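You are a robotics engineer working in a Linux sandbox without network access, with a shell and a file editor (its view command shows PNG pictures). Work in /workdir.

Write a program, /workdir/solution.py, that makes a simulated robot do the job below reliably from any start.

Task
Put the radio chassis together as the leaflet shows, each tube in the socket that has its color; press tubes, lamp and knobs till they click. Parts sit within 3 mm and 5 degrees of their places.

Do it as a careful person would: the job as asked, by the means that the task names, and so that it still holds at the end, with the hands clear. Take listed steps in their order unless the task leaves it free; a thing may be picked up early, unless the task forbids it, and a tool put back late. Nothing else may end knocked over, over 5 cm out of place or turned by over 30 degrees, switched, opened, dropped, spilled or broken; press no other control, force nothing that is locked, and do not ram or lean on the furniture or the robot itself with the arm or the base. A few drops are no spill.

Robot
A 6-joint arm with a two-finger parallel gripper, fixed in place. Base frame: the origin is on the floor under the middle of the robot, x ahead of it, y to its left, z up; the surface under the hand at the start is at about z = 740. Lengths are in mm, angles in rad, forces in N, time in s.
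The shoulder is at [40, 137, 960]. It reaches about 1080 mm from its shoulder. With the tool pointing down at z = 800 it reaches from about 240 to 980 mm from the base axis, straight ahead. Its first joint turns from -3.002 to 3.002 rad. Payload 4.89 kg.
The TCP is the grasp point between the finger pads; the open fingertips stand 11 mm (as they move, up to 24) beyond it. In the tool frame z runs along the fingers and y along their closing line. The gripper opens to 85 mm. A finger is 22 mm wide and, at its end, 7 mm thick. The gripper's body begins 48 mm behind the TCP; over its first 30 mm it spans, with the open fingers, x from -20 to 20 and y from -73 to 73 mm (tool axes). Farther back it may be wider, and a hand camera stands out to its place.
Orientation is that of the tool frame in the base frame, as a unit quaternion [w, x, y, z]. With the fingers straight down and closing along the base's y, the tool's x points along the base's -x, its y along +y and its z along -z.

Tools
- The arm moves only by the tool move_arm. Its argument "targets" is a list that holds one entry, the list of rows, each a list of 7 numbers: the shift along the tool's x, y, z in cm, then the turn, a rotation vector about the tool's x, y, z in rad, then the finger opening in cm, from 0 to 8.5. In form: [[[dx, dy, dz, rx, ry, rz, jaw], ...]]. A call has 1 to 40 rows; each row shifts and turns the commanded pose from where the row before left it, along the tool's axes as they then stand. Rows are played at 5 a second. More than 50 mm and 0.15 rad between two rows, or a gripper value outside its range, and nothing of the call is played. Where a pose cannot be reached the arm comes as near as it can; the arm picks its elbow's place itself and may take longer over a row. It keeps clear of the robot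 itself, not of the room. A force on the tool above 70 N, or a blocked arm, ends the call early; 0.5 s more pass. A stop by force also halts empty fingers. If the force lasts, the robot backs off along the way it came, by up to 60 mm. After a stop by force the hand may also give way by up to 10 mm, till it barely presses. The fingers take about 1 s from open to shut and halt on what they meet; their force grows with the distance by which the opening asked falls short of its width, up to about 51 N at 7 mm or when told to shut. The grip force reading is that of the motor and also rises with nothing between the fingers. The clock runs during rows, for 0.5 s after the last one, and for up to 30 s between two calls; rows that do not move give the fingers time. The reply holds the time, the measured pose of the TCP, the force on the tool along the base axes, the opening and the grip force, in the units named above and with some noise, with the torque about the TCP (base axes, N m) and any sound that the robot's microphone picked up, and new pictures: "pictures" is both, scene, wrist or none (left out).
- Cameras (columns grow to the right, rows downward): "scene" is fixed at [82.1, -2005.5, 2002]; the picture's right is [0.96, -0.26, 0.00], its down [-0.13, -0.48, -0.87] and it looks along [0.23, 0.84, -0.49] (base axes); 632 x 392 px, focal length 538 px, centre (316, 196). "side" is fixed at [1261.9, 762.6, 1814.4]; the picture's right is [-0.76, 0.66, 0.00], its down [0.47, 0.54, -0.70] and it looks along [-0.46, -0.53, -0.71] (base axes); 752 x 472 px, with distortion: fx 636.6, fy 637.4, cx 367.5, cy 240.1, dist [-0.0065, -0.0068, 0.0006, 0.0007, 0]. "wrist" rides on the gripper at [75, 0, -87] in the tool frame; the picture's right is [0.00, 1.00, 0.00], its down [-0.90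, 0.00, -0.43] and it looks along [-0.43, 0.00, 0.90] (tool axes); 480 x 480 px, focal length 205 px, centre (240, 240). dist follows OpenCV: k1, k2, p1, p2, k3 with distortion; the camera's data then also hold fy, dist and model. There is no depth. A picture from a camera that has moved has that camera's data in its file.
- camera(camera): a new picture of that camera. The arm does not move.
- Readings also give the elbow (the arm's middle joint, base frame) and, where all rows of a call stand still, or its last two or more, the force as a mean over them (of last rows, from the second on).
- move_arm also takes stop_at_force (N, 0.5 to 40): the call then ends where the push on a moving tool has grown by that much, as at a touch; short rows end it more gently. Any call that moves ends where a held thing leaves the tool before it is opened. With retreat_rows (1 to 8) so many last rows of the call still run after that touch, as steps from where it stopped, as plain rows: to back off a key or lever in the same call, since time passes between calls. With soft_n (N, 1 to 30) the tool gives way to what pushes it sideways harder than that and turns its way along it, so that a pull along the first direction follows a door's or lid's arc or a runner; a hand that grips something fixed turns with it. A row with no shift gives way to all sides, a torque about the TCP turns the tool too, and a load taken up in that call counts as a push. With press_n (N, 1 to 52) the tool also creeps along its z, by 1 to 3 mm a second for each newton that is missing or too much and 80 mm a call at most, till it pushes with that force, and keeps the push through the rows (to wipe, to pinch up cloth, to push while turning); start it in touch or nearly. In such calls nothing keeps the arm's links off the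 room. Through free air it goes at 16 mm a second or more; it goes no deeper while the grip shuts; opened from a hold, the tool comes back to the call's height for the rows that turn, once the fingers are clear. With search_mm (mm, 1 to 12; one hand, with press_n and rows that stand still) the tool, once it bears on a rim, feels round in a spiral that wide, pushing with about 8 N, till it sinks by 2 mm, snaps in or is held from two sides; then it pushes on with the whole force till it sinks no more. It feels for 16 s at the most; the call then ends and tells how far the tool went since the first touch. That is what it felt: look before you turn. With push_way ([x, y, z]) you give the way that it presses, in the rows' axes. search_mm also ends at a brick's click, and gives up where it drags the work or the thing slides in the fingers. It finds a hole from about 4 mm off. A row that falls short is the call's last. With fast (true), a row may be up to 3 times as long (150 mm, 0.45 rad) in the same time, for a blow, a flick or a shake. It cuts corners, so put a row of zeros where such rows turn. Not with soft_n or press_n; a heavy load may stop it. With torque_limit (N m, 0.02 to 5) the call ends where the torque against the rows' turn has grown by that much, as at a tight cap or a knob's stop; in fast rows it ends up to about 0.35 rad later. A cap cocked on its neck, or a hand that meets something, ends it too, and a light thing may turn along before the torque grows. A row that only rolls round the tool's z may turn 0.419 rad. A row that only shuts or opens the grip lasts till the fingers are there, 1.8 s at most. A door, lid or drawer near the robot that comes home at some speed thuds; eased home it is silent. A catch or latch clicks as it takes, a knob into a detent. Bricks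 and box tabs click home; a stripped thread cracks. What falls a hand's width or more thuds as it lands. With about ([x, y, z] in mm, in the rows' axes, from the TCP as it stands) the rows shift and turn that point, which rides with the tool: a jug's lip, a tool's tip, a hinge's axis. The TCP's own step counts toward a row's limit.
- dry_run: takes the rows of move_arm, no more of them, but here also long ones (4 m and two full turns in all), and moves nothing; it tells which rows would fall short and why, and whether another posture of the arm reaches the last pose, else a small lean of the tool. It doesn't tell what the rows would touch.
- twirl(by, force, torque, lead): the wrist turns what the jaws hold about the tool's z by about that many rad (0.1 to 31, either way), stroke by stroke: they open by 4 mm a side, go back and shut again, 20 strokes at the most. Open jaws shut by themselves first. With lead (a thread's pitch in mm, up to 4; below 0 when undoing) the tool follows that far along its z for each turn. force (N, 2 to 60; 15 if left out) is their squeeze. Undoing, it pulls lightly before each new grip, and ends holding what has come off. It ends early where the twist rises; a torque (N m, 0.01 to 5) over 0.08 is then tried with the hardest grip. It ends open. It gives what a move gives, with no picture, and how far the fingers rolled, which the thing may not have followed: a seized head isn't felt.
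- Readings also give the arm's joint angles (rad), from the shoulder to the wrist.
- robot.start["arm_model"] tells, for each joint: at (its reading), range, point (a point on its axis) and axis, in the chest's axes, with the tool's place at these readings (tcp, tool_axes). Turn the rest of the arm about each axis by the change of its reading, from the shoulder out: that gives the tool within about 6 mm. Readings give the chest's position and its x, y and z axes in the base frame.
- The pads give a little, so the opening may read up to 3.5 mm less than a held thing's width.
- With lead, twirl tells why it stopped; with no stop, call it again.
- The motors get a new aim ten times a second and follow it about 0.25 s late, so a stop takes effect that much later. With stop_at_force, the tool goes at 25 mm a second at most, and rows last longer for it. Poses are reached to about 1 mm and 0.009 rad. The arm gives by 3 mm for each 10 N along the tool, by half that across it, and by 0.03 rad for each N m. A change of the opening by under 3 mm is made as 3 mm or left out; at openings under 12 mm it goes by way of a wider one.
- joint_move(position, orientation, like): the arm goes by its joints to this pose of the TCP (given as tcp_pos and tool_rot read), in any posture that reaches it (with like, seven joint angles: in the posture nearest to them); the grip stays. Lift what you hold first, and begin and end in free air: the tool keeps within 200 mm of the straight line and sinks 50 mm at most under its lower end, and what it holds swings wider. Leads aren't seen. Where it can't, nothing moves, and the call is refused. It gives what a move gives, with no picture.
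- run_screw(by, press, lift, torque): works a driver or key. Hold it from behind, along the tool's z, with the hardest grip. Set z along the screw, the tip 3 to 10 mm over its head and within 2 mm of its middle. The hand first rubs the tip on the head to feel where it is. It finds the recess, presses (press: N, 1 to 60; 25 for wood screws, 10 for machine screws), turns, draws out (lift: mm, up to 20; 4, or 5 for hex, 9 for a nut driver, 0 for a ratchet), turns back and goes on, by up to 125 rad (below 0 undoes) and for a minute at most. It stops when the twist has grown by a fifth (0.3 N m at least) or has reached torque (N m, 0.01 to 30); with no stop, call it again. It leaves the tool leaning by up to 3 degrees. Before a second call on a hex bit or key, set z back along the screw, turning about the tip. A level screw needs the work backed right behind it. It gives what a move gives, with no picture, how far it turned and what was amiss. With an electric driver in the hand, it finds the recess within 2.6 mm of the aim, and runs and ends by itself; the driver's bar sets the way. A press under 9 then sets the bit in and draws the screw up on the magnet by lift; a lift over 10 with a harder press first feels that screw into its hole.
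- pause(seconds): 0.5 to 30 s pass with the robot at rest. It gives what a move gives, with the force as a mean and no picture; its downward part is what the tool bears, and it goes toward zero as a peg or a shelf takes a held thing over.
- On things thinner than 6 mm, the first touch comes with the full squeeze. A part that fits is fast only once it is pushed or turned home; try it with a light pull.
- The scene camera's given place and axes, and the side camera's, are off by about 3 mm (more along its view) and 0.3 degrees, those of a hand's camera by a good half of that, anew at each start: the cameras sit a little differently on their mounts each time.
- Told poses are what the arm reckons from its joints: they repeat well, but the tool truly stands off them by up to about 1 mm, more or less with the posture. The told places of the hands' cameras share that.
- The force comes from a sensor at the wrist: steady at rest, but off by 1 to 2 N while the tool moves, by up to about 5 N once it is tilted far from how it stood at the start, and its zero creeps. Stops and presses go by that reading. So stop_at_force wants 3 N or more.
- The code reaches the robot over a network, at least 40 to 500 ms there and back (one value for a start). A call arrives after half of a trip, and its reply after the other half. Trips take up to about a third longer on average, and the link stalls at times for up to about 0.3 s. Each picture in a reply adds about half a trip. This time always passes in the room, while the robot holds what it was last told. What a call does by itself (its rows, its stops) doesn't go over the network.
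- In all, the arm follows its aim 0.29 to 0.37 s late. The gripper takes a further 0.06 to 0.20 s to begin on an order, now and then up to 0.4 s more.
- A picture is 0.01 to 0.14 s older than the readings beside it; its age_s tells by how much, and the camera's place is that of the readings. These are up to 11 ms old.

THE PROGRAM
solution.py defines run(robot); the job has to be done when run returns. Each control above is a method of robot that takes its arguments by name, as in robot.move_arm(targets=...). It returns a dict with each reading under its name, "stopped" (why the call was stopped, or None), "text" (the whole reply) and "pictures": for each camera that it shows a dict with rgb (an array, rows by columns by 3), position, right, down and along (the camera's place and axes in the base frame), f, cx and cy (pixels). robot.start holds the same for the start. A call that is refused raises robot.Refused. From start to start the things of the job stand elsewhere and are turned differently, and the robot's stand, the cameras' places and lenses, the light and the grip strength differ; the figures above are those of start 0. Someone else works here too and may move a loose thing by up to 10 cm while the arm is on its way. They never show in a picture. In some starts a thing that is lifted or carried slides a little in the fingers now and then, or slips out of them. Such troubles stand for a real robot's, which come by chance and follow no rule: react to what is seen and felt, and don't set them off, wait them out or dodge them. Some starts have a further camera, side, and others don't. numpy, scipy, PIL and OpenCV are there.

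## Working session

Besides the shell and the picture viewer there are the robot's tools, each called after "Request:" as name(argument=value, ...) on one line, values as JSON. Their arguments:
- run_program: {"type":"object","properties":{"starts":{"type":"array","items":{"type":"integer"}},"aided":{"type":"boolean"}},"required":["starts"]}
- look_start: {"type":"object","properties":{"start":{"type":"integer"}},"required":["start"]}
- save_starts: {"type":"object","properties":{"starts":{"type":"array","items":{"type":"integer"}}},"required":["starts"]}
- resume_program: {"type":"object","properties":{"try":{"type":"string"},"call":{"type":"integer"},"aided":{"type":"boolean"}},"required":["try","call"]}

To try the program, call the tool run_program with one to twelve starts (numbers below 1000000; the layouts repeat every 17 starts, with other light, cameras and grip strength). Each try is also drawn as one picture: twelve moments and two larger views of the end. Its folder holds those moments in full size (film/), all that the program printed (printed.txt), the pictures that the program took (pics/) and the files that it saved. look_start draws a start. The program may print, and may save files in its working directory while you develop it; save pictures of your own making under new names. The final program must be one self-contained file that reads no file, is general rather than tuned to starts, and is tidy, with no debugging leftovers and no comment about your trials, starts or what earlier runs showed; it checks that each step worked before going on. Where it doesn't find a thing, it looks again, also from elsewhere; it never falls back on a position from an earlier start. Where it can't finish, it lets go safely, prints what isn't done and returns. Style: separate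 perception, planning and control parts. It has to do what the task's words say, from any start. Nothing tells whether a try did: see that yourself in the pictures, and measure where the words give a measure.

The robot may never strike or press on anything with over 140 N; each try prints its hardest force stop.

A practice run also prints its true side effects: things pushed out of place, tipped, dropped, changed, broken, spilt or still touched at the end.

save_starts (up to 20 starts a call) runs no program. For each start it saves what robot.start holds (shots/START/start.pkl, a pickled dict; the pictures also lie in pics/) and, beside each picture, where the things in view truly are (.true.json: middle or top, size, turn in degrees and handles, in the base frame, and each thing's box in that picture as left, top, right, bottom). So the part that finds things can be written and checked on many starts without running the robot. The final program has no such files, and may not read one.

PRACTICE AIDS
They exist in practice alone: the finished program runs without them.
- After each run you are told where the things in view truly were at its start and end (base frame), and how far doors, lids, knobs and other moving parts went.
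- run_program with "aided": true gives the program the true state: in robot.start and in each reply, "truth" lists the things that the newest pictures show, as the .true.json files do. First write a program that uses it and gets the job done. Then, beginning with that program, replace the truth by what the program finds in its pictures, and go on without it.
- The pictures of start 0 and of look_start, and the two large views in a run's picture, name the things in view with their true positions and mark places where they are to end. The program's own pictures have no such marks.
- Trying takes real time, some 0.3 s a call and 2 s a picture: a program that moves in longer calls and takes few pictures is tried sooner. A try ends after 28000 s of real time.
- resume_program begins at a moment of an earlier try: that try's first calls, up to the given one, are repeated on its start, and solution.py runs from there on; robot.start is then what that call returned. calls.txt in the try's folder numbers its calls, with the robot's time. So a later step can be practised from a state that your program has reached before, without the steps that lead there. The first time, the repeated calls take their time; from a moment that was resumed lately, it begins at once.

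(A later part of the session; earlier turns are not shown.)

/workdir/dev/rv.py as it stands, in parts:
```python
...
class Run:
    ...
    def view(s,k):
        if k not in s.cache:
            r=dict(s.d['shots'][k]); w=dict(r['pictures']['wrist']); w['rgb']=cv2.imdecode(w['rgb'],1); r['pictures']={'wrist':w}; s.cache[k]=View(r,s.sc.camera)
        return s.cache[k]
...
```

```bash
cd /workdir && sed -n '440,510p' runs/043_start5108/log.txt | cut -c1-170; cat dev/pv.py
```

```text
  track dial plate True 0.77 n1384 foot [-0.  -0.  -0.1] deg [ 0.1  0.3 -0. ]
  found large knob 0.87 [ 664.7 -177.4  752. ] tilt 17.1 az 100 yaw -113.5
  track large knob True 0.68 n231 foot [ 0.2  0.3 -0.1] deg [ 1.4 -1.1  0.4]
    #220 t2277 [658.8 -30.7 868.1] e[-0.1 -0.2  0.4] r0.008 F[1.35 0.28 0.36] w13.9 g0.1 pictures 
    view 144
    #221 t2282 [657.5 -16.7 868.2] e[ 0.4 -0.1  0.5] r0.003 F[ 1.28  0.01 -0.4 ] w13.9 g0.1 pictures 
    view 145
  track dial plate True 0.75 n1874 foot [0.  0.1 0.4] deg [ 0.  -0.  -0.1]
PLAN dial plate [649.8 -24.6 743.4] tilt 0.0 az -152 yaw -41.6 lean 0>0 seat cost 1.1 open 66 w 50
    #222 t2285 [657.5 -16.7 868.2] e[ 0.2 -0.   0.3] r0.001 F[ 1.31 -0.04 -0.4 ] w66.7 g0.0  
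    #223 t2287 [649.2 -24.3 809.9] e[-0.6  0.3  0. ] r0.006 F[ 1.31 -0.32  0.21] w66.3 g0.1 pictures 
    view 146
  track dial plate True 0.74 n725 foot [-0.5  0.3  1.2] deg [-0.   0.   0.1]
    #224 t2292 [649.9 -25.2 764.4] e[ 0.5 -0.9  1. ] r0.004 F[ 0.97  0.04 -0.22] w66.3 g0.0 stop_at_force 
    #225 t2295 [650.2 -24.1 768.6] e[0.8 0.2 5.2] r0.007 F[-0.19  1.01  8.48] w0.0 g28.9  
    #226 t2298 [650.2 -24.2 768.7] e[0.8 0.1 5.3] r0.004 F[1.24 0.38 0.54] w66.0 g0.0  
    #227 t2300 [649.4 -24.7 808.8] e[ 0.  -0.4  0.4] r0.004 F[ 1.45 -0.59 -0.45] w66.0 g0.0  
TROUBLE dial plate: the fingers did not meet it rightly
    #228 t2305 [649.6 -24.1 911.8] e[0.2 0.2 0.9] r0.004 F[ 0.89 -0.21 -0.5 ] w66.0 g0.1 stop_at_force 
    #229 t2308 [642.5 -28.2 870.9] e[ 0.7 -0.5  1.4] r0.003 F[ 1.35  0.2  -0.13] w66.0 g0.1 pictures 
    view 147
    #230 t2314 [645.2 -17.6 870.2] e[ 0.5 -0.2  0.7] r0.007 F[ 0.64  0.22 -0.75] w66.0 g0.0 pictures 
    view 148
  track dial plate True 0.79 n579 foot [ 7.9 -6.3  0.3] deg [ 0.   0.  -0.3]
PLAN dial plate [657.2 -30.5 744.9] tilt 0.0 az -80 yaw -41.8 lean 0>0 seat cost 0.8 open 66 w 50
    #231 t2316 [645.2 -17.6 870.2] e[ 0.3 -0.1  0.3] r0.003 F[ 0.64  0.25 -0.76] w66.0 g0.0  
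    #232 t2322 [657.3 -30.4 811.8] e[0.1 0.1 0.4] r0.007 F[ 1.56  0.   -0.25] w66.0 g0.2 pictures 
    view 149
  track dial plate True 0.80 n815 foot [-0.  -0.1 -0.4] deg [-0.  0.  0.]
    #233 t2328 [657.5 -30.3 763.6] e[0.3 0.3 0.3] r0.007 F[ 1.72  0.11 -0.33] w66.0 g0.0 stop_at_force 
    #234 t2329 [657.8 -30.6 768.7] e[ 0.6 -0.   5.4] r0.002 F[1.43 0.28 5.32] w0.0 g31.3  stopped in row 1: the held thing left the tool; the commanded pose is now the me
    #235 t2332 [657.8 -30.6 769. ] e[0.  0.  0.3] r0.003 F[1.06 0.12 0.42] w66.3 g0.1  
    #236 t2334 [657.7 -30.6 808.6] e[ 0.5 -0.   0.3] r0.002 F[ 1.25 -0.56  0.11] w66.3 g0.1  
TROUBLE dial plate: the fingers did not meet it rightly
    #237 t2339 [657.5 -30.6 911.2] e[ 0.3 -0.   0.3] r0.002 F[ 1.04 -0.13 -0.36] w66.3 g0.1 stop_at_force 
    #238 t2342 [649.7 -33.9 870.2] e[0.1 0.  0.8] r0.002 F[ 1.81 -0.06  0.03] w66.3 g0.1 pictures 
    view 150
    #239 t2348 [653.1 -24.1 869.2] e[ 0.5 -0.4 -0.2] r0.002 F[ 1.17  0.18 -0.45] w66.3 g0.1 pictures 
    view 151
  track dial plate False 0.11 n578 foot [ 1.  -0.7  0.4] deg [ 0.  -0.  -0.1]
    #240 t2354 [666.8 -21.8 938.7] e[-0.  -0.1  0. ] r0.008 F[ 1.18 -0.36  0.21] w66.3 g0.0 pictures 
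    view 152
    #241 t2358 [639.6  12.9 933.1] e[-0.2 -0.2  0.5] r0.001 F[ 0.11 -0.64 -0.74] w66.3 g0.1 pictures 
    view 153
    #242 t2364 [644.9 -28.3 937.9] e[ 0.5 -0.3 -0.8] r0.004 F[ 1.45  0.5  -0.24] w66.3 g0.0 pictures 
    view 154
    #243 t2370 [631.9 -70.3 933.3] e[-0.2  0.1  0.7] r0.004 F[ 2.62 -0.11 -0.04] w66.3 g0.1 pictures 
    view 155
    #244 t2374 [662.  -42.4 938.3] e[-0.7  0.1 -0.4] r0.005 F[1.61 0.55 0.39] w66.3 g0.1 pictures 
    view 156
  found dial plate 0.94 [677.2 -47.8 743.1] tilt 0.3 az 180 yaw -42.1
  track dial plate True 0.76 n1398 foot [-0.  0.  0.] deg [ 0.   0.3 -0. ]
    #245 t2386 [684.8 -40.  867.6] e[-0.  -0.  -0.1] r0.002 F[ 1.23 -0.33  0.14] w66.3 g0.1 pictures 
    view 157
    #246 t2391 [686.4 -53.9 867.9] e[0.2 0.  0.2] r0.003 F[ 1.1   0.5  -0.49] w66.3 g0.0 pictures 
    view 158
  track dial plate True 0.75 n1919 foot [-0.   0.1  0.2] deg [ 0. -0.  0.]
PLAN dial plate [677.2 -47.6 743.3] tilt 0.0 az -145 yaw -42.1 lean 0>0 seat cost 1.1 open 66 w 50
    #247 t2393 [686.4 -53.9 867.9] e[0.1 0.  0.1] r0.001 F[ 1.09  0.51 -0.47] w66.3 g0.1  
    #248 t2398 [677.3 -47.6 810.1] e[0.1 0.  0.3] r0.004 F[ 1.19 -0.85  0.35] w66.3 g0.1 pictures 
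    view 159
  track dial plate True 0.74 n757 foot [-0.7  0.2  1.3] deg [-0.  0.  0.]
    #249 t2403 [677.5 -47.2 762.5] e[ 1.   0.3 -0.9] r0.005 F[1.54 0.09 0.35] w66.3 g0.2 stop_at_force 
    #250 t2405 [677.5 -47.2 762.6] e[ 1.   0.3 -0.8] r0.005 F[1.47 0.08 0.55] w50.2 g38.1  
    #251 t2407 [677.4 -47.4 796.8] e[ 0.9  0.1 -1.6] r0.006 F[ 1.  -0.3 -0.7] w50.2 g38.1  
    #252 t2411 [787.8 -46.4 869.1] e[ 0.1 -0.2 -1.1] r0.003 F[ 1.04 -0.09 -0.43] w50.2 g38.0 pictures 
    view 160
  held dial plate 0.51 n47 foot [0.1 0.4 0.6] deg [-0.  -0.9  0. ]
  chassis 0.51 0.54 n378 foot [-0.7 -0.3 -0.1] deg [-0.  0. -0.]
    #253 t2414 [788.1 -44.8 866.1] e[ 0.6  0.4 -1. ] r0.004 F[ 1.19 -0.36 -0.7 ] w50.2 g37.5 pictures 
    view 161
"""views from the pics of a run of the final build"""
from rv import *
import json,os
def pic_replies(name,opening=85):
    d=glob.glob(f'/workdir/runs/{name}')[0]; s=int(d.split('start')[-1]); st=pickle.load(open(f'/workdir/shots/{s}/start.pkl','rb')); told=Camera(st).told; out={}
    for f in sorted(glob.glob(d+'/pics/*_wrist.json'))[1:]:
        w=json.load(open(f)); w['rgb']=cv2.imread(f[:-4]+'png')[...,::-1].copy(); T=camera_pose(w)@inverse(told)
        out[int(os.path.basename(f).split('_')[0])]=dict(pictures={'wrist':w},tcp_pos=T[:3,3],gripper_width=opening)
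    return st,out
def survey_of(st,replies):
    sc=Scene(st); V=[View(r,sc.camera) for r in replies]; N=len(V)
    sc.camera.learn_light(V[:9]); sc.find_anywhere(sc.chassis,V[:9]); sc.calibrate(V[:N-14]); sc.find_leaflet(V[:N-14])
    vol=sc.volume(sc.trays,V[:N-14],*TABLE_AREA,40)
    for tr in sc.trays: sc.find_fixture(tr,vol,V[:N-14])
    sc.find_parts(V); return sc,V
def flip(p,pose):
    return turned(pose,np.pi*pose[:3,1],apply(pose,p.shape.middle))
def margins(sc,V):
    out=[]
    for p in sc.parts:
        if p.pose is None: out.append((p.name,None)); continue
        pose=p.pose; p.pose=None; near=sc.nearest_views(V,apply(pose,p.shape.middle),5); w=[]
        alts=[pose,flip(p,pose)]
        if p.name in('dial plate','speaker'): alts[1]=turned(pose,np.pi*pose[:3,2],apply(pose,(0,0,0)))
        for q in alts:
            m=fit(p.shape,q,near,sc.bodies(),(10,7,5,3,2,2),(6,6,6,.25,.25,.25)); w.append(m.support+0.1*colour_agreement(p.shape,m.pose,near,sc.bodies()))
        p.pose=pose; out.append((p.name,round(w[0]-w[1],2),round(pose[2,2],1)))
    return out
```

```bash
cd /workdir/dev && sed -n '919,1010p;1262,1296p' ../runs/043_start5108/log.txt | grep -v -E "^    #" | tr '\n' ';' | sed 's/  */ /g' | cut -c1-2500; cat > t93.py <<'EOF'
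from rv import *
R=Run('043_start5108')
ims=[cv2.resize(R.view(k).rgb[:400],(360,300),interpolation=cv2.INTER_AREA) for k in (277,278,279,280,281,308,309,310,113,114,115,116)]
cv2.imwrite('/workdir/v.png',np.vstack([np.hstack(ims[i:i+4]) for i in (0,4,8)])[...,::-1])
EOF
python t93.py;  sed -n '329,400p' ../runs/043_start5108/log.txt | grep -v -E "^    #" | tr '\n' ';' | sed 's/  */ /g' | cut -c1-1500
```

```text
DROP 6 dial plate at 13/17 chassis frame [-59. -42. 129.]; view 276; view 277; view 278; view 279; view 280; found dial plate 0.70 none; view 281; view 282; view 283; view 284; view 285; view 286; view 287; view 288; view 289; view 290; view 291; view 292; view 293; view 294; view 295; view 296; view 297; view 298; view 299; view 300; view 301; view 302; view 303; view 304; view 305; view 306; found dial plate 0.58 [730.8 -97.3 763.7] tilt 113.6 az 14 yaw 19.2; track dial plate True 0.50 n1063 foot [ 0.1 -0.1 0.3] deg [ 0. 0.3 -0.2];SURVEYED 307 views, mount [-2.68 -0.55 -3.4 ] floor 740.9 clarity 0.96; view 307; view 308; track dial plate False 0.79 n327 foot [ 0.3 -10.7 -1.9] deg [-4.4 12.1 -0.5]; view 309; view 310; view 311; view 312; view 313; found dial plate 0.70 none; view 314; view 315; view 433; view 434; found dial plate 0.71 [ 730. -109. 764.6] tilt 54.8 az -166 yaw 17.3; track dial plate True 0.62 n1716 foot [-0.1 0. 0.1] deg [ 0.1 -0.2 -0. ]; view 435; view 436; track dial plate True 0.66 n2033 foot [-0.1 0.1 -0.4] deg [-0.3 0.3 0. ];DRAG [ 729.8 -108.9 764.4] tilt 54.7 az -166 yaw 17.5 [-16.54 68.02 0. ];TROUBLE dial plate: the fingers did not meet it; view 437; view 438; track dial plate False 0.15 n526 foot [0.2 0.6 0.2] deg [0.2 0. 0.3]; view 439; view 440; view 441; view 442; view 443; found dial plate 0.93 [ 723.5 -111.3 745.7] tilt 1.9 az 96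 yaw 5.5; track dial plate True 0.76 n1408 foot [ 0. -0. -0.1] deg [-0. 0. 0.]; view 444;
TROUBLE dial plate: the arm stopped on its way; view 101; view 102; view 103; view 104; view 105; found dial plate 0.70 none; view 106; view 107; view 108; view 109; view 110; view 111; view 112; view 113; view 114; view 115; view 116; view 117; view 118; view 119; view 120; view 121; view 122; view 123; view 124; view 125; view 126; view 127; view 128; view 129; view 130; view 131; found dial plate 0.76 [ 703.4 -135.2 763.7] tilt 43.7 az 174 yaw -1.7; track dial plate True 0.73 n1707 foot [-0. 0. -0.] deg [-0. 0. 0.]; view 132;
```

View /workdir/v.png

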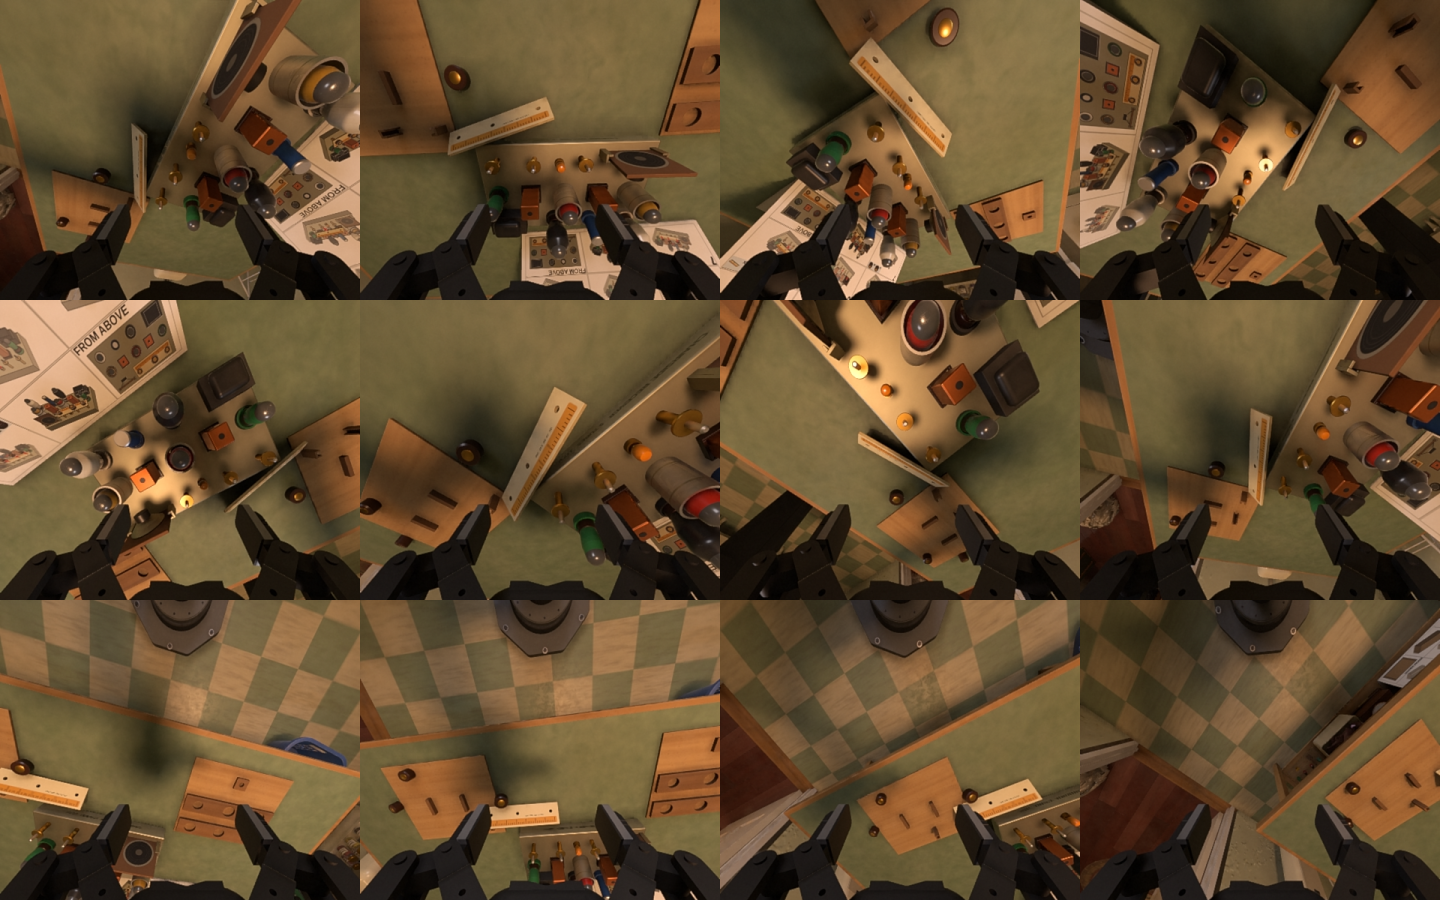

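```bash
cd /workdir; ls; wc -l src/*; cat build.py; grep -n "dial" src/*.py | head -60
```

```text
build.py
dev
final_024.py
final_028.py
final_037.py
m0.png
m1.png
m2.png
pics
runs
shots
solution.py
src
src_014
src_015
src_019
src_020
src_020pre
src_023
src_024
src_028
src_037
start0
summ.py
v.png
v2.png
   294 src/a_geometry.py
   370 src/b_models.py
   689 src/c_perception.py
   432 src/d_planning.py
   486 src/e_control.py
   102 src/z_dev.py
  2373 total
"""build.py [final | drops[prob] | name,name,...]: joins src/ into solution.py"""
import glob,sys
final=sys.argv[1:]==['final']
parts=[open(f).read().strip('\n') for f in sorted(glob.glob('/workdir/src/[a-z]_*.py')) if not(final and 'z_dev' in f)]
text='\n\n\n'.join(parts)+'\n'
if final: text=''.join(l for l in text.splitlines(True) if not l.rstrip().endswith('# dev'))
elif sys.argv[1:] and sys.argv[1].startswith('drops'): text+=f'DROPS = {sys.argv[1][5:] or 1}\n'
elif sys.argv[1:]: text+=f'ONLY = {sys.argv[1].split(",")!r}\n'
compile(text,'solution.py','exec'); open('/workdir/solution.py','w').write(text); print(len(text.splitlines()),'lines')
src/b_models.py:111:def dial_shape():
src/b_models.py:317:def dial_plate():
src/b_models.py:325:    return Thing('dial plate', dial_shape(), 'ivory', tilts(0, 180), 1, holds,
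src/b_models.py:351:    return [dial_plate(), speaker(), can(), can(), capacitor(),
src/b_models.py:366:            [Seat('dial plate', (-58, -44, DECK + 33), 18)],
src/c_perception.py:555:                heights = self.floor + np.array([DIAL_BLOCK] if part.name == 'dial plate' else [0, 6])
src/c_perception.py:564:        heights = self.floor + np.array([0, 6, DIAL_BLOCK if thing.name == 'dial plate' else 14, DECK, DECK + 9])
src/d_planning.py:252:        if part.name == 'dial plate' and pose[2, 2] < -0.5:
src/e_control.py:413:            if transfer is None and part.name == 'dial plate' and (pull := self.planner.dragging(part)):
src/z_dev.py:79:AGAIN, SEED, PRACTISED = 0, 0, 'dial plate'
```

```bash
cd /workdir; cat src/b_models.py
```

```text
# ======================================================================================
# Models of the kit and of the hand
# ======================================================================================
# A part's frame has z up and x to the back as the part sits on the chassis, and its origin in the
# middle of its foot. The chassis has x to its back, y to its left and its origin on the table.

DECK, DIAL_BLOCK = 40.0, 18.0
SOCKETS = {'green': (4, -120), 'red': (4, 0), 'gold': (4, 120), 'black': (62, -16), 'white': (62, 120)}
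CAPACITOR_RING, LAMP_RING = (62, 52), (-56, -10)
CAN_FRAMES = (4, -60), (4, 60)
SHAFTS = (-63, -114), (-63, -52), (-63, 26)
SPEAKER_SLOTS = (-72.2, 100.05)
LEAFLET_SLOPE = np.pi / 3

# log(red / green), log(blue / green) and log(brightness) of the materials, less those of the table.
# SHADE is added to these on a face that gets only reflected light.
GREY, SHADE = np.array([0.11, 0.19]), np.array([0.02, -0.17, -0.55])
COLOURS = {
    'wood': (0.33, -0.15, 0.0), 'dark wood': (0.38, -0.13, -0.25), 'steel': (0.14, 0.01, -0.1),
    'aluminium': (0.11, 0.16, 0.3), 'rim': (0.11, 0.14, 0.3), 'mirror': (0.08, 0.17, 0.05),
    'brass': (0.33, -0.55, -0.4), 'copper': (0.68, -0.6, -0.6), 'iron': (0.13, 0.15, -1.15),
    'bakelite': (0.42, -0.06, -1.05), 'getter': (0.09, 0.2, -0.45), 'red': (1.08, -0.1, -0.7),
    'green': (-0.45, -0.27, -0.65), 'gold': (0.34, -0.66, -0.3), 'white': (0.11, 0.19, 0.35),
    'black': (0.13, 0.15, -1.05), 'blue': (-0.23, 0.69, -0.9), 'amber': (0.54, -0.72, -0.1),
    'gasket': (0.15, 0.15, -0.05), 'paper': (0.15, 0.21, -0.95), 'board': (0.37, -0.04, -0.3),
    'ivory': (0.16, 0.0, 0.5), 'scale': (0.42, -0.55, 0.05), 'hole': (0.2, 0.0, -0.8)}


def slots(x, y, z, height, colour):
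    """The two upright channels that hold the speaker's panel."""
    return [Box((-6.3, s * 35.75, 0), (6.3, s * 44.95, height), colour, at=shift(x, y, z),
                cavity=Box((-3.4, 0, -5), (3.4, s * 41.8, height + 5), None)) for s in (-1, 1)]


def chassis_shape():
    def ring(place, radius, bore, height, colour):
        return Cone((0, height), radius, colour, bore, shift(*place, DECK))

    solids = [Box((-88.8, -147.4, 0), (88.8, 151, DECK), 'steel'),
              Box((40.3, -137, DECK), (83.5, -72, DECK + 38.6), 'iron'),
              Box((47, -124, DECK + 38.6), (77, -85, DECK + 50), 'iron'),
              ring(CAPACITOR_RING, 14.5, 10.85, 11, 'blue'), ring(LAMP_RING, 8, 4.9, 7, 'brass')]
    solids += [ring(place, 17.5, 13.75, 10.2, colour) for colour, place in SOCKETS.items()]
    solids += [Box((-17.7, -17.7, 0), (17.7, 17.7, 8), 'bakelite', at=shift(*place, DECK),
                   cavity=Box((-14.87, -14.87, -5), (14.87, 14.87, 15), None)) for place in CAN_FRAMES]
    for place in SHAFTS:
        at = shift(*place, DECK)
        solids += [Cone((0, 31.2), 4.8, 'brass', at=at, rims=(True, False)), Cone((31.2, 33), 11, 'brass', at=at),
                   Cone((33, 49.2), 3, 'steel', at=at, rims=(True, False)),
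                   Cone((49.2, 51), (3, 1.5), 'steel', at=at, rims=(False, False))]
    return Shape(solids + slots(*SPEAKER_SLOTS, DECK, 31.4, 'steel'))


def tube_tray_shape():
    solids = [Box((-100.5, -110, 0), (100.5, 110, 6), 'wood'), Box((-80, -14, 6), (-52, 14, 12.8), 'dark wood')]
    solids += [Box((x - 22, -100, 6), (x + 22, 100, 14), 'dark wood') for x in (9, 79)]
    return Shape(solids + [Cone((13, 14.1), 14.4, 'dark wood', at=shift(x, y), rims=(False, True))
                           for x, y in product((9, 79), (-78, 0, 78))], 2.5)


def parts_tray_shape():
    return Shape([Box((-105, -115, 0), (105, 115, 6), 'wood')] + slots(62.5, 58, 6, 28, 'dark wood'), 2.5)


def leaflet_shape():
    """The lower part of the board that the leaflet is printed on."""
    return Shape([Box((3, -210.7, 0), (125, 210.7, 1.5), 'white', at=about(Y, -LEAFLET_SLOPE))], 8)


def tube_shape(colour, height, radius, belly, neck):
    rise = height - neck[0]
    return Shape(lathe((0, 11.7), (3.3, 12.5, 'bakelite', True), (7.2, 12.5, 'brass', True),
                       (21.2, 12.4, 'bakelite', True), (belly[0], radius, colour, False),
                       (belly[1], radius, colour, False), (*neck, colour, True),
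                       *[(neck[0] + rise * np.sin(a), 12.2 * np.cos(a), 'getter', False) for a in (0.45, 0.9, 1.3)]))


def capacitor_shape():
    return Shape(lathe((0, 9.5), (1, 10.4, 'aluminium', False), (11.6, 10.4, 'aluminium', True),
                       (61, 10.4, 'blue', True), (63.5, 10.4, 'aluminium', False), (65.5, 9.2, 'aluminium', True)), 3)


def lamp_shape():
    return Shape(lathe((0, 4.1), (10.8, 4.6, 'brass', True), (15.6, 6.8, 'amber', False),
                       (25, 6.8, 'amber', False), (29.5, 4.7, 'amber', True)), 2)


def shield_shape():
    return Shape([Cone((0, 1), 20.55, 'rim', 18.05, rims=(True, False)),
                  Cone((1, 57), 20.55, 'mirror', 18.05, rims=(False, False)),
                  Cone((57, 58), 20.55, 'rim', 18.05, rims=(False, True))])


def knob_shape(radius, cap):
    return Shape(lathe((0, radius), (15.2, radius, 'bakelite', False), (17, radius - 1.7, 'bakelite', False))
                 + [Cone((15.5, 17.6), cap, 'brass', rims=(False, True))], 3)


def can_shape():
    return Shape([Box((-13.3, -13.3, 0.6), (13.3, 13.3, 59.2), 'copper'),
                  Cone((58.5, 60.4), 3.8, 'hole', rims=(False, True))], 3.5, 2.2)


def speaker_shape():
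    at, face = shift(z=37) @ about(Y, np.pi / 2), (True, False)
    return Shape([Box((-2.4, -40.75, 0), (2.4, 40.75, 84), 'board'), Cone((-2.6, -1), 33, 'gasket', 29, at, face),
                  Cone((-2.6, -1), 29, 'paper', 7.3, at, (False, False)), Cone((-2.6, -1), 7.3, 'gasket', 0, at, face),
                  Cone((2.4, 16.7), (31, 13.6), 'steel', at=at), Cone((16.7, 28.3), 12.2, 'iron', at=at)])


def dial_shape():
    return Shape([Box((-25, -88, 0), (25, 88, 5), 'ivory'), Box((7, -83, 4), (21, 83, 5.2), 'scale')]
                 + [Cone((4, 5.2), 3.6, 'hole', at=shift(-5, y), rims=(False, True)) for y in (-70, -8, 70)])


def finger_reach(opening):
    """How far the fingertips stand beyond the TCP."""
    return np.sqrt(57.15 ** 2 - (opening / 2 - 4.9) ** 2) - 32.6


@lru_cache(None)
def hand_boxes(opening):
    """The gripper as boxes in the tool frame."""
    tip, inner = finger_reach(opening), opening / 2
    finger = [(11, inner, inner + 8, tip - 37.5, tip), (9, inner + 5, inner + 14, tip - 37.5, tip - 13),
              (19.5, inner + 1, inner + 15, tip - 66, tip - 38), (14, inner + 8, inner + 25, tip - 50, tip - 35),
              (14, inner + 8, inner + 32, -95, tip - 44)]
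    boxes = [Box((-x, s * y0, z0), (x, s * y1, z1), None) for x, y0, y1, z0, z1 in finger for s in (-1, 1)]
    return boxes + [Box((-20, -max(inner + 8, 40), -100), (20, max(inner + 8, 40), -48), None),
                    Box((-38, -42, -145), (38, 42, -84), None)]


ATTACHMENTS = [Box((38, -17, -122), (100, 17, -78), None), Box((-59, -24, -119), (-38, 24, -79), None)]
DOWN = frame(np.diag([-1.0, 1.0, -1.0]))
FULL_OPENING = 85


@dataclass(eq=False)
class Grasp:
    """A pose of the tool in a part's frame, the width that the fingers meet, and its drawbacks as a cost."""
    tool: np.ndarray
    width: float
    cost: float


def grasps(width, spots, leans, depths, offsets=(0,), cost=0.0):
    """Grasps that close along the y axes of `spots`, lean about them, and reach `depths` beyond them."""
    found = []
    for (rank, spot), lean, depth, offset in product(enumerate(spots), leans, depths, offsets):
        tool = spot @ about(Y, np.radians(lean)) @ DOWN @ shift(offset, 0, depth - finger_reach(width))
        drawbacks = (lean / (45 if lean > 0 else 38)) ** 2 + 0.5 * (1 - depth / max(depths)) + 0.06 * abs(offset)
        found.append(Grasp(tool, width, cost + 0.1 * rank + drawbacks))
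    return found


def makeshift_grasps(thing):
    """Grasps from all round the thing's pinches, as far as the hand stays clear of the thing itself."""
    found = []
    for (width, spot), lean, depth, offset in product(thing.pinches, np.arange(24) * np.pi / 12, (2.5, 6), (0, 7, -7)):
        tool = spot @ about(Y, lean) @ shift(offset, 0, depth - thing.sink - finger_reach(width))
        points = apply(inverse(tool), thing.shape.points)
        if not any(box.holds(points).any() for box in hand_boxes(round(width) + (2 if width > 7 else 4))):
            cost = 0.04 * length(spot[:3, 3] - thing.shape.middle) + 4 / depth + 0.15 * abs(offset)
            found.append(Grasp(tool, width, cost))
    return found


@dataclass
class Mark:
    """A spot in the middle of a part's upper end, which tells that end from the lower one.

    Its colour less that of a ring of this radius round it, weighted with `contrast`, comes to over `bar`.
    """
    radius: float
    contrast: tuple
    bar: float


@dataclass(eq=False)
class Thing:
    """Something on the table.

    `colour` is the material that marks it out, `rests` are the ways in which it can stand or lie,
    and `symmetry` tells in how many turns about its z axis it is the same (0 if it is round).
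    `grasps` are fit for mounting it. `pinches` are all the places where two pads can hold it, each
    a width and a pose whose y axis is the closing line. On a thin thing the fingers `sink` deeper than
    they are planned to, as they may brush what it lies on. `shunned` are poses of the tool that failed.
    """
    name: str
    shape: Shape
    colour: str
    rests: list
    symmetry: int = 1
    grasps: list = field(default_factory=list)
    pinches: list = field(default_factory=list)
    sink: float = 0.0
    mark: Mark = None
    shunned: list = field(default_factory=list)
    pose: np.ndarray = None
    lost_at: np.ndarray = None
    clicked: bool = False
    presses: int = 0
    failures: int = 0

    @property
    def middle(self):
        return apply(self.pose, self.shape.middle)

    def lose(self):
        """Forgets the pose, but not the place where the thing was last."""
        if self.pose is not None:
            self.lost_at, self.pose = self.middle, None

    def grounded(self, pose):
        """`pose`, shifted so that the thing rests on the plane z = 0 with its middle over the origin."""
        lowest = apply(pose, self.shape.cloud)[:, 2].min()
        return moved(pose, -apply(pose, self.shape.middle) * (1, 1, 0) - lowest * UP)

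    def flipped(self, pose):
        """`pose`, turned end for end."""
        return pose @ shift(z=2 * self.shape.middle[2]) @ about(Y, np.pi)

    def spun_like(self, pose, model):
        """`pose`, turned about its own z axis as near to `model` as the thing's symmetry allows."""
        between = inverse(pose) @ model
        angle = np.arctan2(between[1, 0] - between[0, 1], between[0, 0] + between[1, 1])
        if self.symmetry:
            angle = round(angle * self.symmetry / (2 * np.pi)) * 2 * np.pi / self.symmetry
        return pose @ about(Z, angle)


@dataclass(eq=False)
class Seat:
    """Where a part belongs: its foot in the chassis frame, and how far it slides in from above.

    `nudges` are the offsets along the chassis with which it is tried in turn. They are for a part
    that would swing in the fingers if the hand felt round for the hole.
    """
    name: str
    place: tuple
    depth: float
    clicks: bool = False
    nudges: tuple = (0, 0, 0)
    part: Thing = None
    failures: int = 0

    @property
    def done(self):
        return self.part is not None and (self.part.clicked or not self.clicks)


def tilts(*degrees):
    return list(about(Y, np.radians(degrees)))


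LEANS = (0, 15, -15, 30, -30, 45, -45, 60, -60, 75, -75, 90, -90, 105, -105, 120, 135, 150)
CROSSWISE = (60, 75, -75, 90, -90, 105, -105, 120)
END_ON = (15, 30, 45, 60)
BOTH_WAYS = np.eye(4), about(Z, np.pi)
ALONG_X, ALONG_Z = about(Z, np.pi / 2), about(X, np.pi / 2)


def pinches(width, x=(0,), y=(0,), z=(0,), closing=np.eye(4)):
    return [(width, shift(*place) @ closing) for place in product(x, y, z)]


def tube(colour, height, radius, belly, neck):
    return Thing(colour + ' tube', tube_shape(colour, height, radius, belly, neck), colour, tilts(0, 89), 0,
                 grasps(2 * radius, [shift(z=np.mean(belly))], LEANS, (4, 7, 11, 16), (0, 4, -4))
                 + grasps(25, [shift(z=12)], CROSSWISE, (4, 8), cost=4),
                 pinches(2 * radius, z=belly) + pinches(25, z=(3, 10, 18)) + pinches(24, z=[neck[0] + 2])
                 + pinches(height, z=[height / 2] if height < 80 else [], closing=ALONG_Z))


def capacitor():
    return Thing('capacitor', capacitor_shape(), 'blue', tilts(0, 90), 0,
                 grasps(21, [shift(z=50)], LEANS, (4, 7, 11, 14), (0, 4, -4))
                 + grasps(21, [shift(z=33), shift(z=16)], CROSSWISE, (4, 7), cost=1),
                 pinches(21, z=range(3, 64, 12)) + pinches(65.5, x=(0, 6), z=[32.75], closing=ALONG_Z))


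def can():
    """Leans at which the camera sees it nearly end on are a last resort, as its tilt then hardly shows."""
    def holds(heights, leans, depths, cost):
        return [grasp for lean in leans for grasp in
                grasps(28, [shift(z=z) for z in heights], [lean], depths, cost=cost + 5 * (lean in END_ON))]

    return Thing('coil can', can_shape(), 'copper', tilts(0, 90), 4,
                 holds((44, 50), LEANS, (4, 7, 11, 14), 0) + holds((33, 22, 12), CROSSWISE, (4, 9), 1),
                 pinches(28, x=(-9, 0, 9), z=range(4, 60, 13)) + pinches(60, x=(-9, 0, 9), z=[30], closing=ALONG_Z),
                 mark=Mark(8.5, (-1, 0.3, -0.6), 0.22))


def shield():
    return Thing('shield', shield_shape(), 'rim', tilts(0, 90, 12), 0,
                 grasps(40, [shift(z=47)], LEANS, (6, 12))
                 + grasps(40, [shift(z=29), shift(z=12)], CROSSWISE, (6,), cost=1),
                 pinches(40, z=range(3, 58, 13)) + pinches(58, x=[18], z=[29], closing=ALONG_Z)
                 + pinches(6.3, y=[17.4], z=(5, 53)))


def lamp():
    endwise = [shift(z=15) @ ALONG_Z @ way for way in BOTH_WAYS]
    return Thing('lamp', lamp_shape(), 'amber', tilts(0, 90), 0,
                 grasps(13.6, [shift(z=20)], LEANS, (2, 3.5, 5, 7), (0, 5, -5, 8, -8))
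                 + grasps(30, endwise, (0,), (3, 4.5), (0, 4, -4, 8, -8), cost=5),
                 pinches(13.6, z=(16, 24)) + pinches(9, z=(2, 6)) + pinches(30, x=(0, 2), z=[15], closing=ALONG_Z))


def knob(name, radius, cap):
    return Thing(name, knob_shape(radius, cap), 'bakelite', tilts(0, 90, 20, 180), 0,
                 grasps(2 * radius, [shift(z=9), shift(z=5)], LEANS, (2, 4, 6.5)),
                 pinches(2 * radius, z=(3, 8, 13)) + pinches(17.3, x=(0, radius - 5), z=[8.7], closing=ALONG_Z),
                 mark=Mark(0.75 * radius, (0, -1, 0.4), 0.15))


def dial_plate():
    """Held steeply by an end, it can be swung through the vertical from lying face down."""
    over = about(X, np.pi)
    spots = [shift(y=y, z=2.5) @ ALONG_X @ way for y in (0, 15, -15, 30, -30) for way in BOTH_WAYS]
    ends = [way @ shift(y=76, z=2.5) @ ALONG_X @ over for way in BOTH_WAYS]
    holds = (grasps(50, spots, (0, 15, -15), (-0.7, 1.8, 4.3))
             + grasps(50, [spot @ over for spot in spots], (0,), (-0.7, 1.8))
             + grasps(50, ends, (40, 50), (0.3, 1.5), (11,)))
    return Thing('dial plate', dial_shape(), 'ivory', tilts(0, 180), 1, holds,
                 [(width, spot @ way) for way in (np.eye(4), over) for width, spot in
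                  pinches(50, y=range(-80, 81, 20), z=[2.5], closing=ALONG_X)
                  + pinches(5, x=(-17, 17), y=range(-80, 81, 40), z=[2.5], closing=ALONG_Z)], sink=2.7)


def speaker():
    corners = [shift(y=30 * side, z=75) @ about(X, -side * angle) @ ALONG_X @ way
               for angle, side, way in product((0.5, 0.8, 1.05, 1.3), (-1, 1), BOTH_WAYS)]
    magnet = shift(25.5, 0, 37)
    holds = (grasps(4.8, [shift(z=77) @ ALONG_X @ way for way in BOTH_WAYS], (0,), (6.5,))
             + grasps(4.8, corners, (0,), (6,), cost=3)
             + grasps(81.5, [shift(z=z) @ way for z in (56, 64, 48) for way in BOTH_WAYS],
                      (0, 30, -30, 50, -50, 60, -60, 70, -70, 80, -80, 105, -105), (6, 10), cost=1.5)
             + grasps(24.4, [magnet], (45, 60), (1,), cost=8)
             + grasps(24.4, [magnet @ BOTH_WAYS[1]], (-45, -60), (1,), cost=8))
    spots = (pinches(4.8, y=(-33, 0, 33), z=(7, 77), closing=ALONG_X) + pinches(81.5, z=(10, 42, 74))
             + pinches(31, x=[12.9], z=[37], closing=ALONG_X)
             + [(24.4, magnet @ about(X, angle)) for angle in np.arange(6) * np.pi / 6])
    on_side = list(about(Y, np.pi / 2) @ about(Z, np.radians([42, -42])))
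    return Thing('speaker', speaker_shape(), 'board', tilts(0, 44, 90, 127, -90) + on_side, 1, holds,
                 [(width, spot @ way) for way in (np.eye(4), about(X, np.pi)) for width, spot in spots])


def kit():
    """The loose parts, the easiest to tell first."""
    return [dial_plate(), speaker(), can(), can(), capacitor(),
            tube('red', 78, 14.5, (41.6, 56), (65.9, 11.6)), tube('green', 66.4, 13.2, (36, 43.5), (53.7, 12)),
            tube('gold', 78, 14.5, (41.6, 56), (65.9, 11.6)), tube('white', 86, 17.6, (44, 63), (74, 11.7)),
            tube('black', 90, 18.9, (46.5, 66.8), (78, 11.9)), lamp(), knob('large knob', 15.9, 8.15),
            knob('small knob', 12.4, 6.25), knob('small knob', 12.4, 6.25), shield(), shield()]


def leaflet_steps():
    """The leaflet's steps, each a list of the seats that it fills."""
    return [[Seat('capacitor', (*CAPACITOR_RING, DECK + 0.5), 10.5)]
            + [Seat('coil can', (*place, DECK), 8) for place in CAN_FRAMES],
            [Seat(colour + ' tube', (*place, DECK + 2), 8.2, True) for colour, place in SOCKETS.items()],
            [Seat('shield', (*SOCKETS[colour], DECK), 80) for colour in ('red', 'gold')],
            [Seat('lamp', (*LAMP_RING, DECK + 1), 6, True),
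             Seat('speaker', (*SPEAKER_SLOTS, DECK), 31.4, nudges=(0, 1.6, -1.6, 3.2, -3.2))],
            [Seat('dial plate', (-58, -44, DECK + 33), 18)],
            [Seat(name, (*place, DECK + 41.8), 9.3, True)
             for name, place in zip(('small knob', 'large knob', 'small knob'), SHAFTS)]]
```

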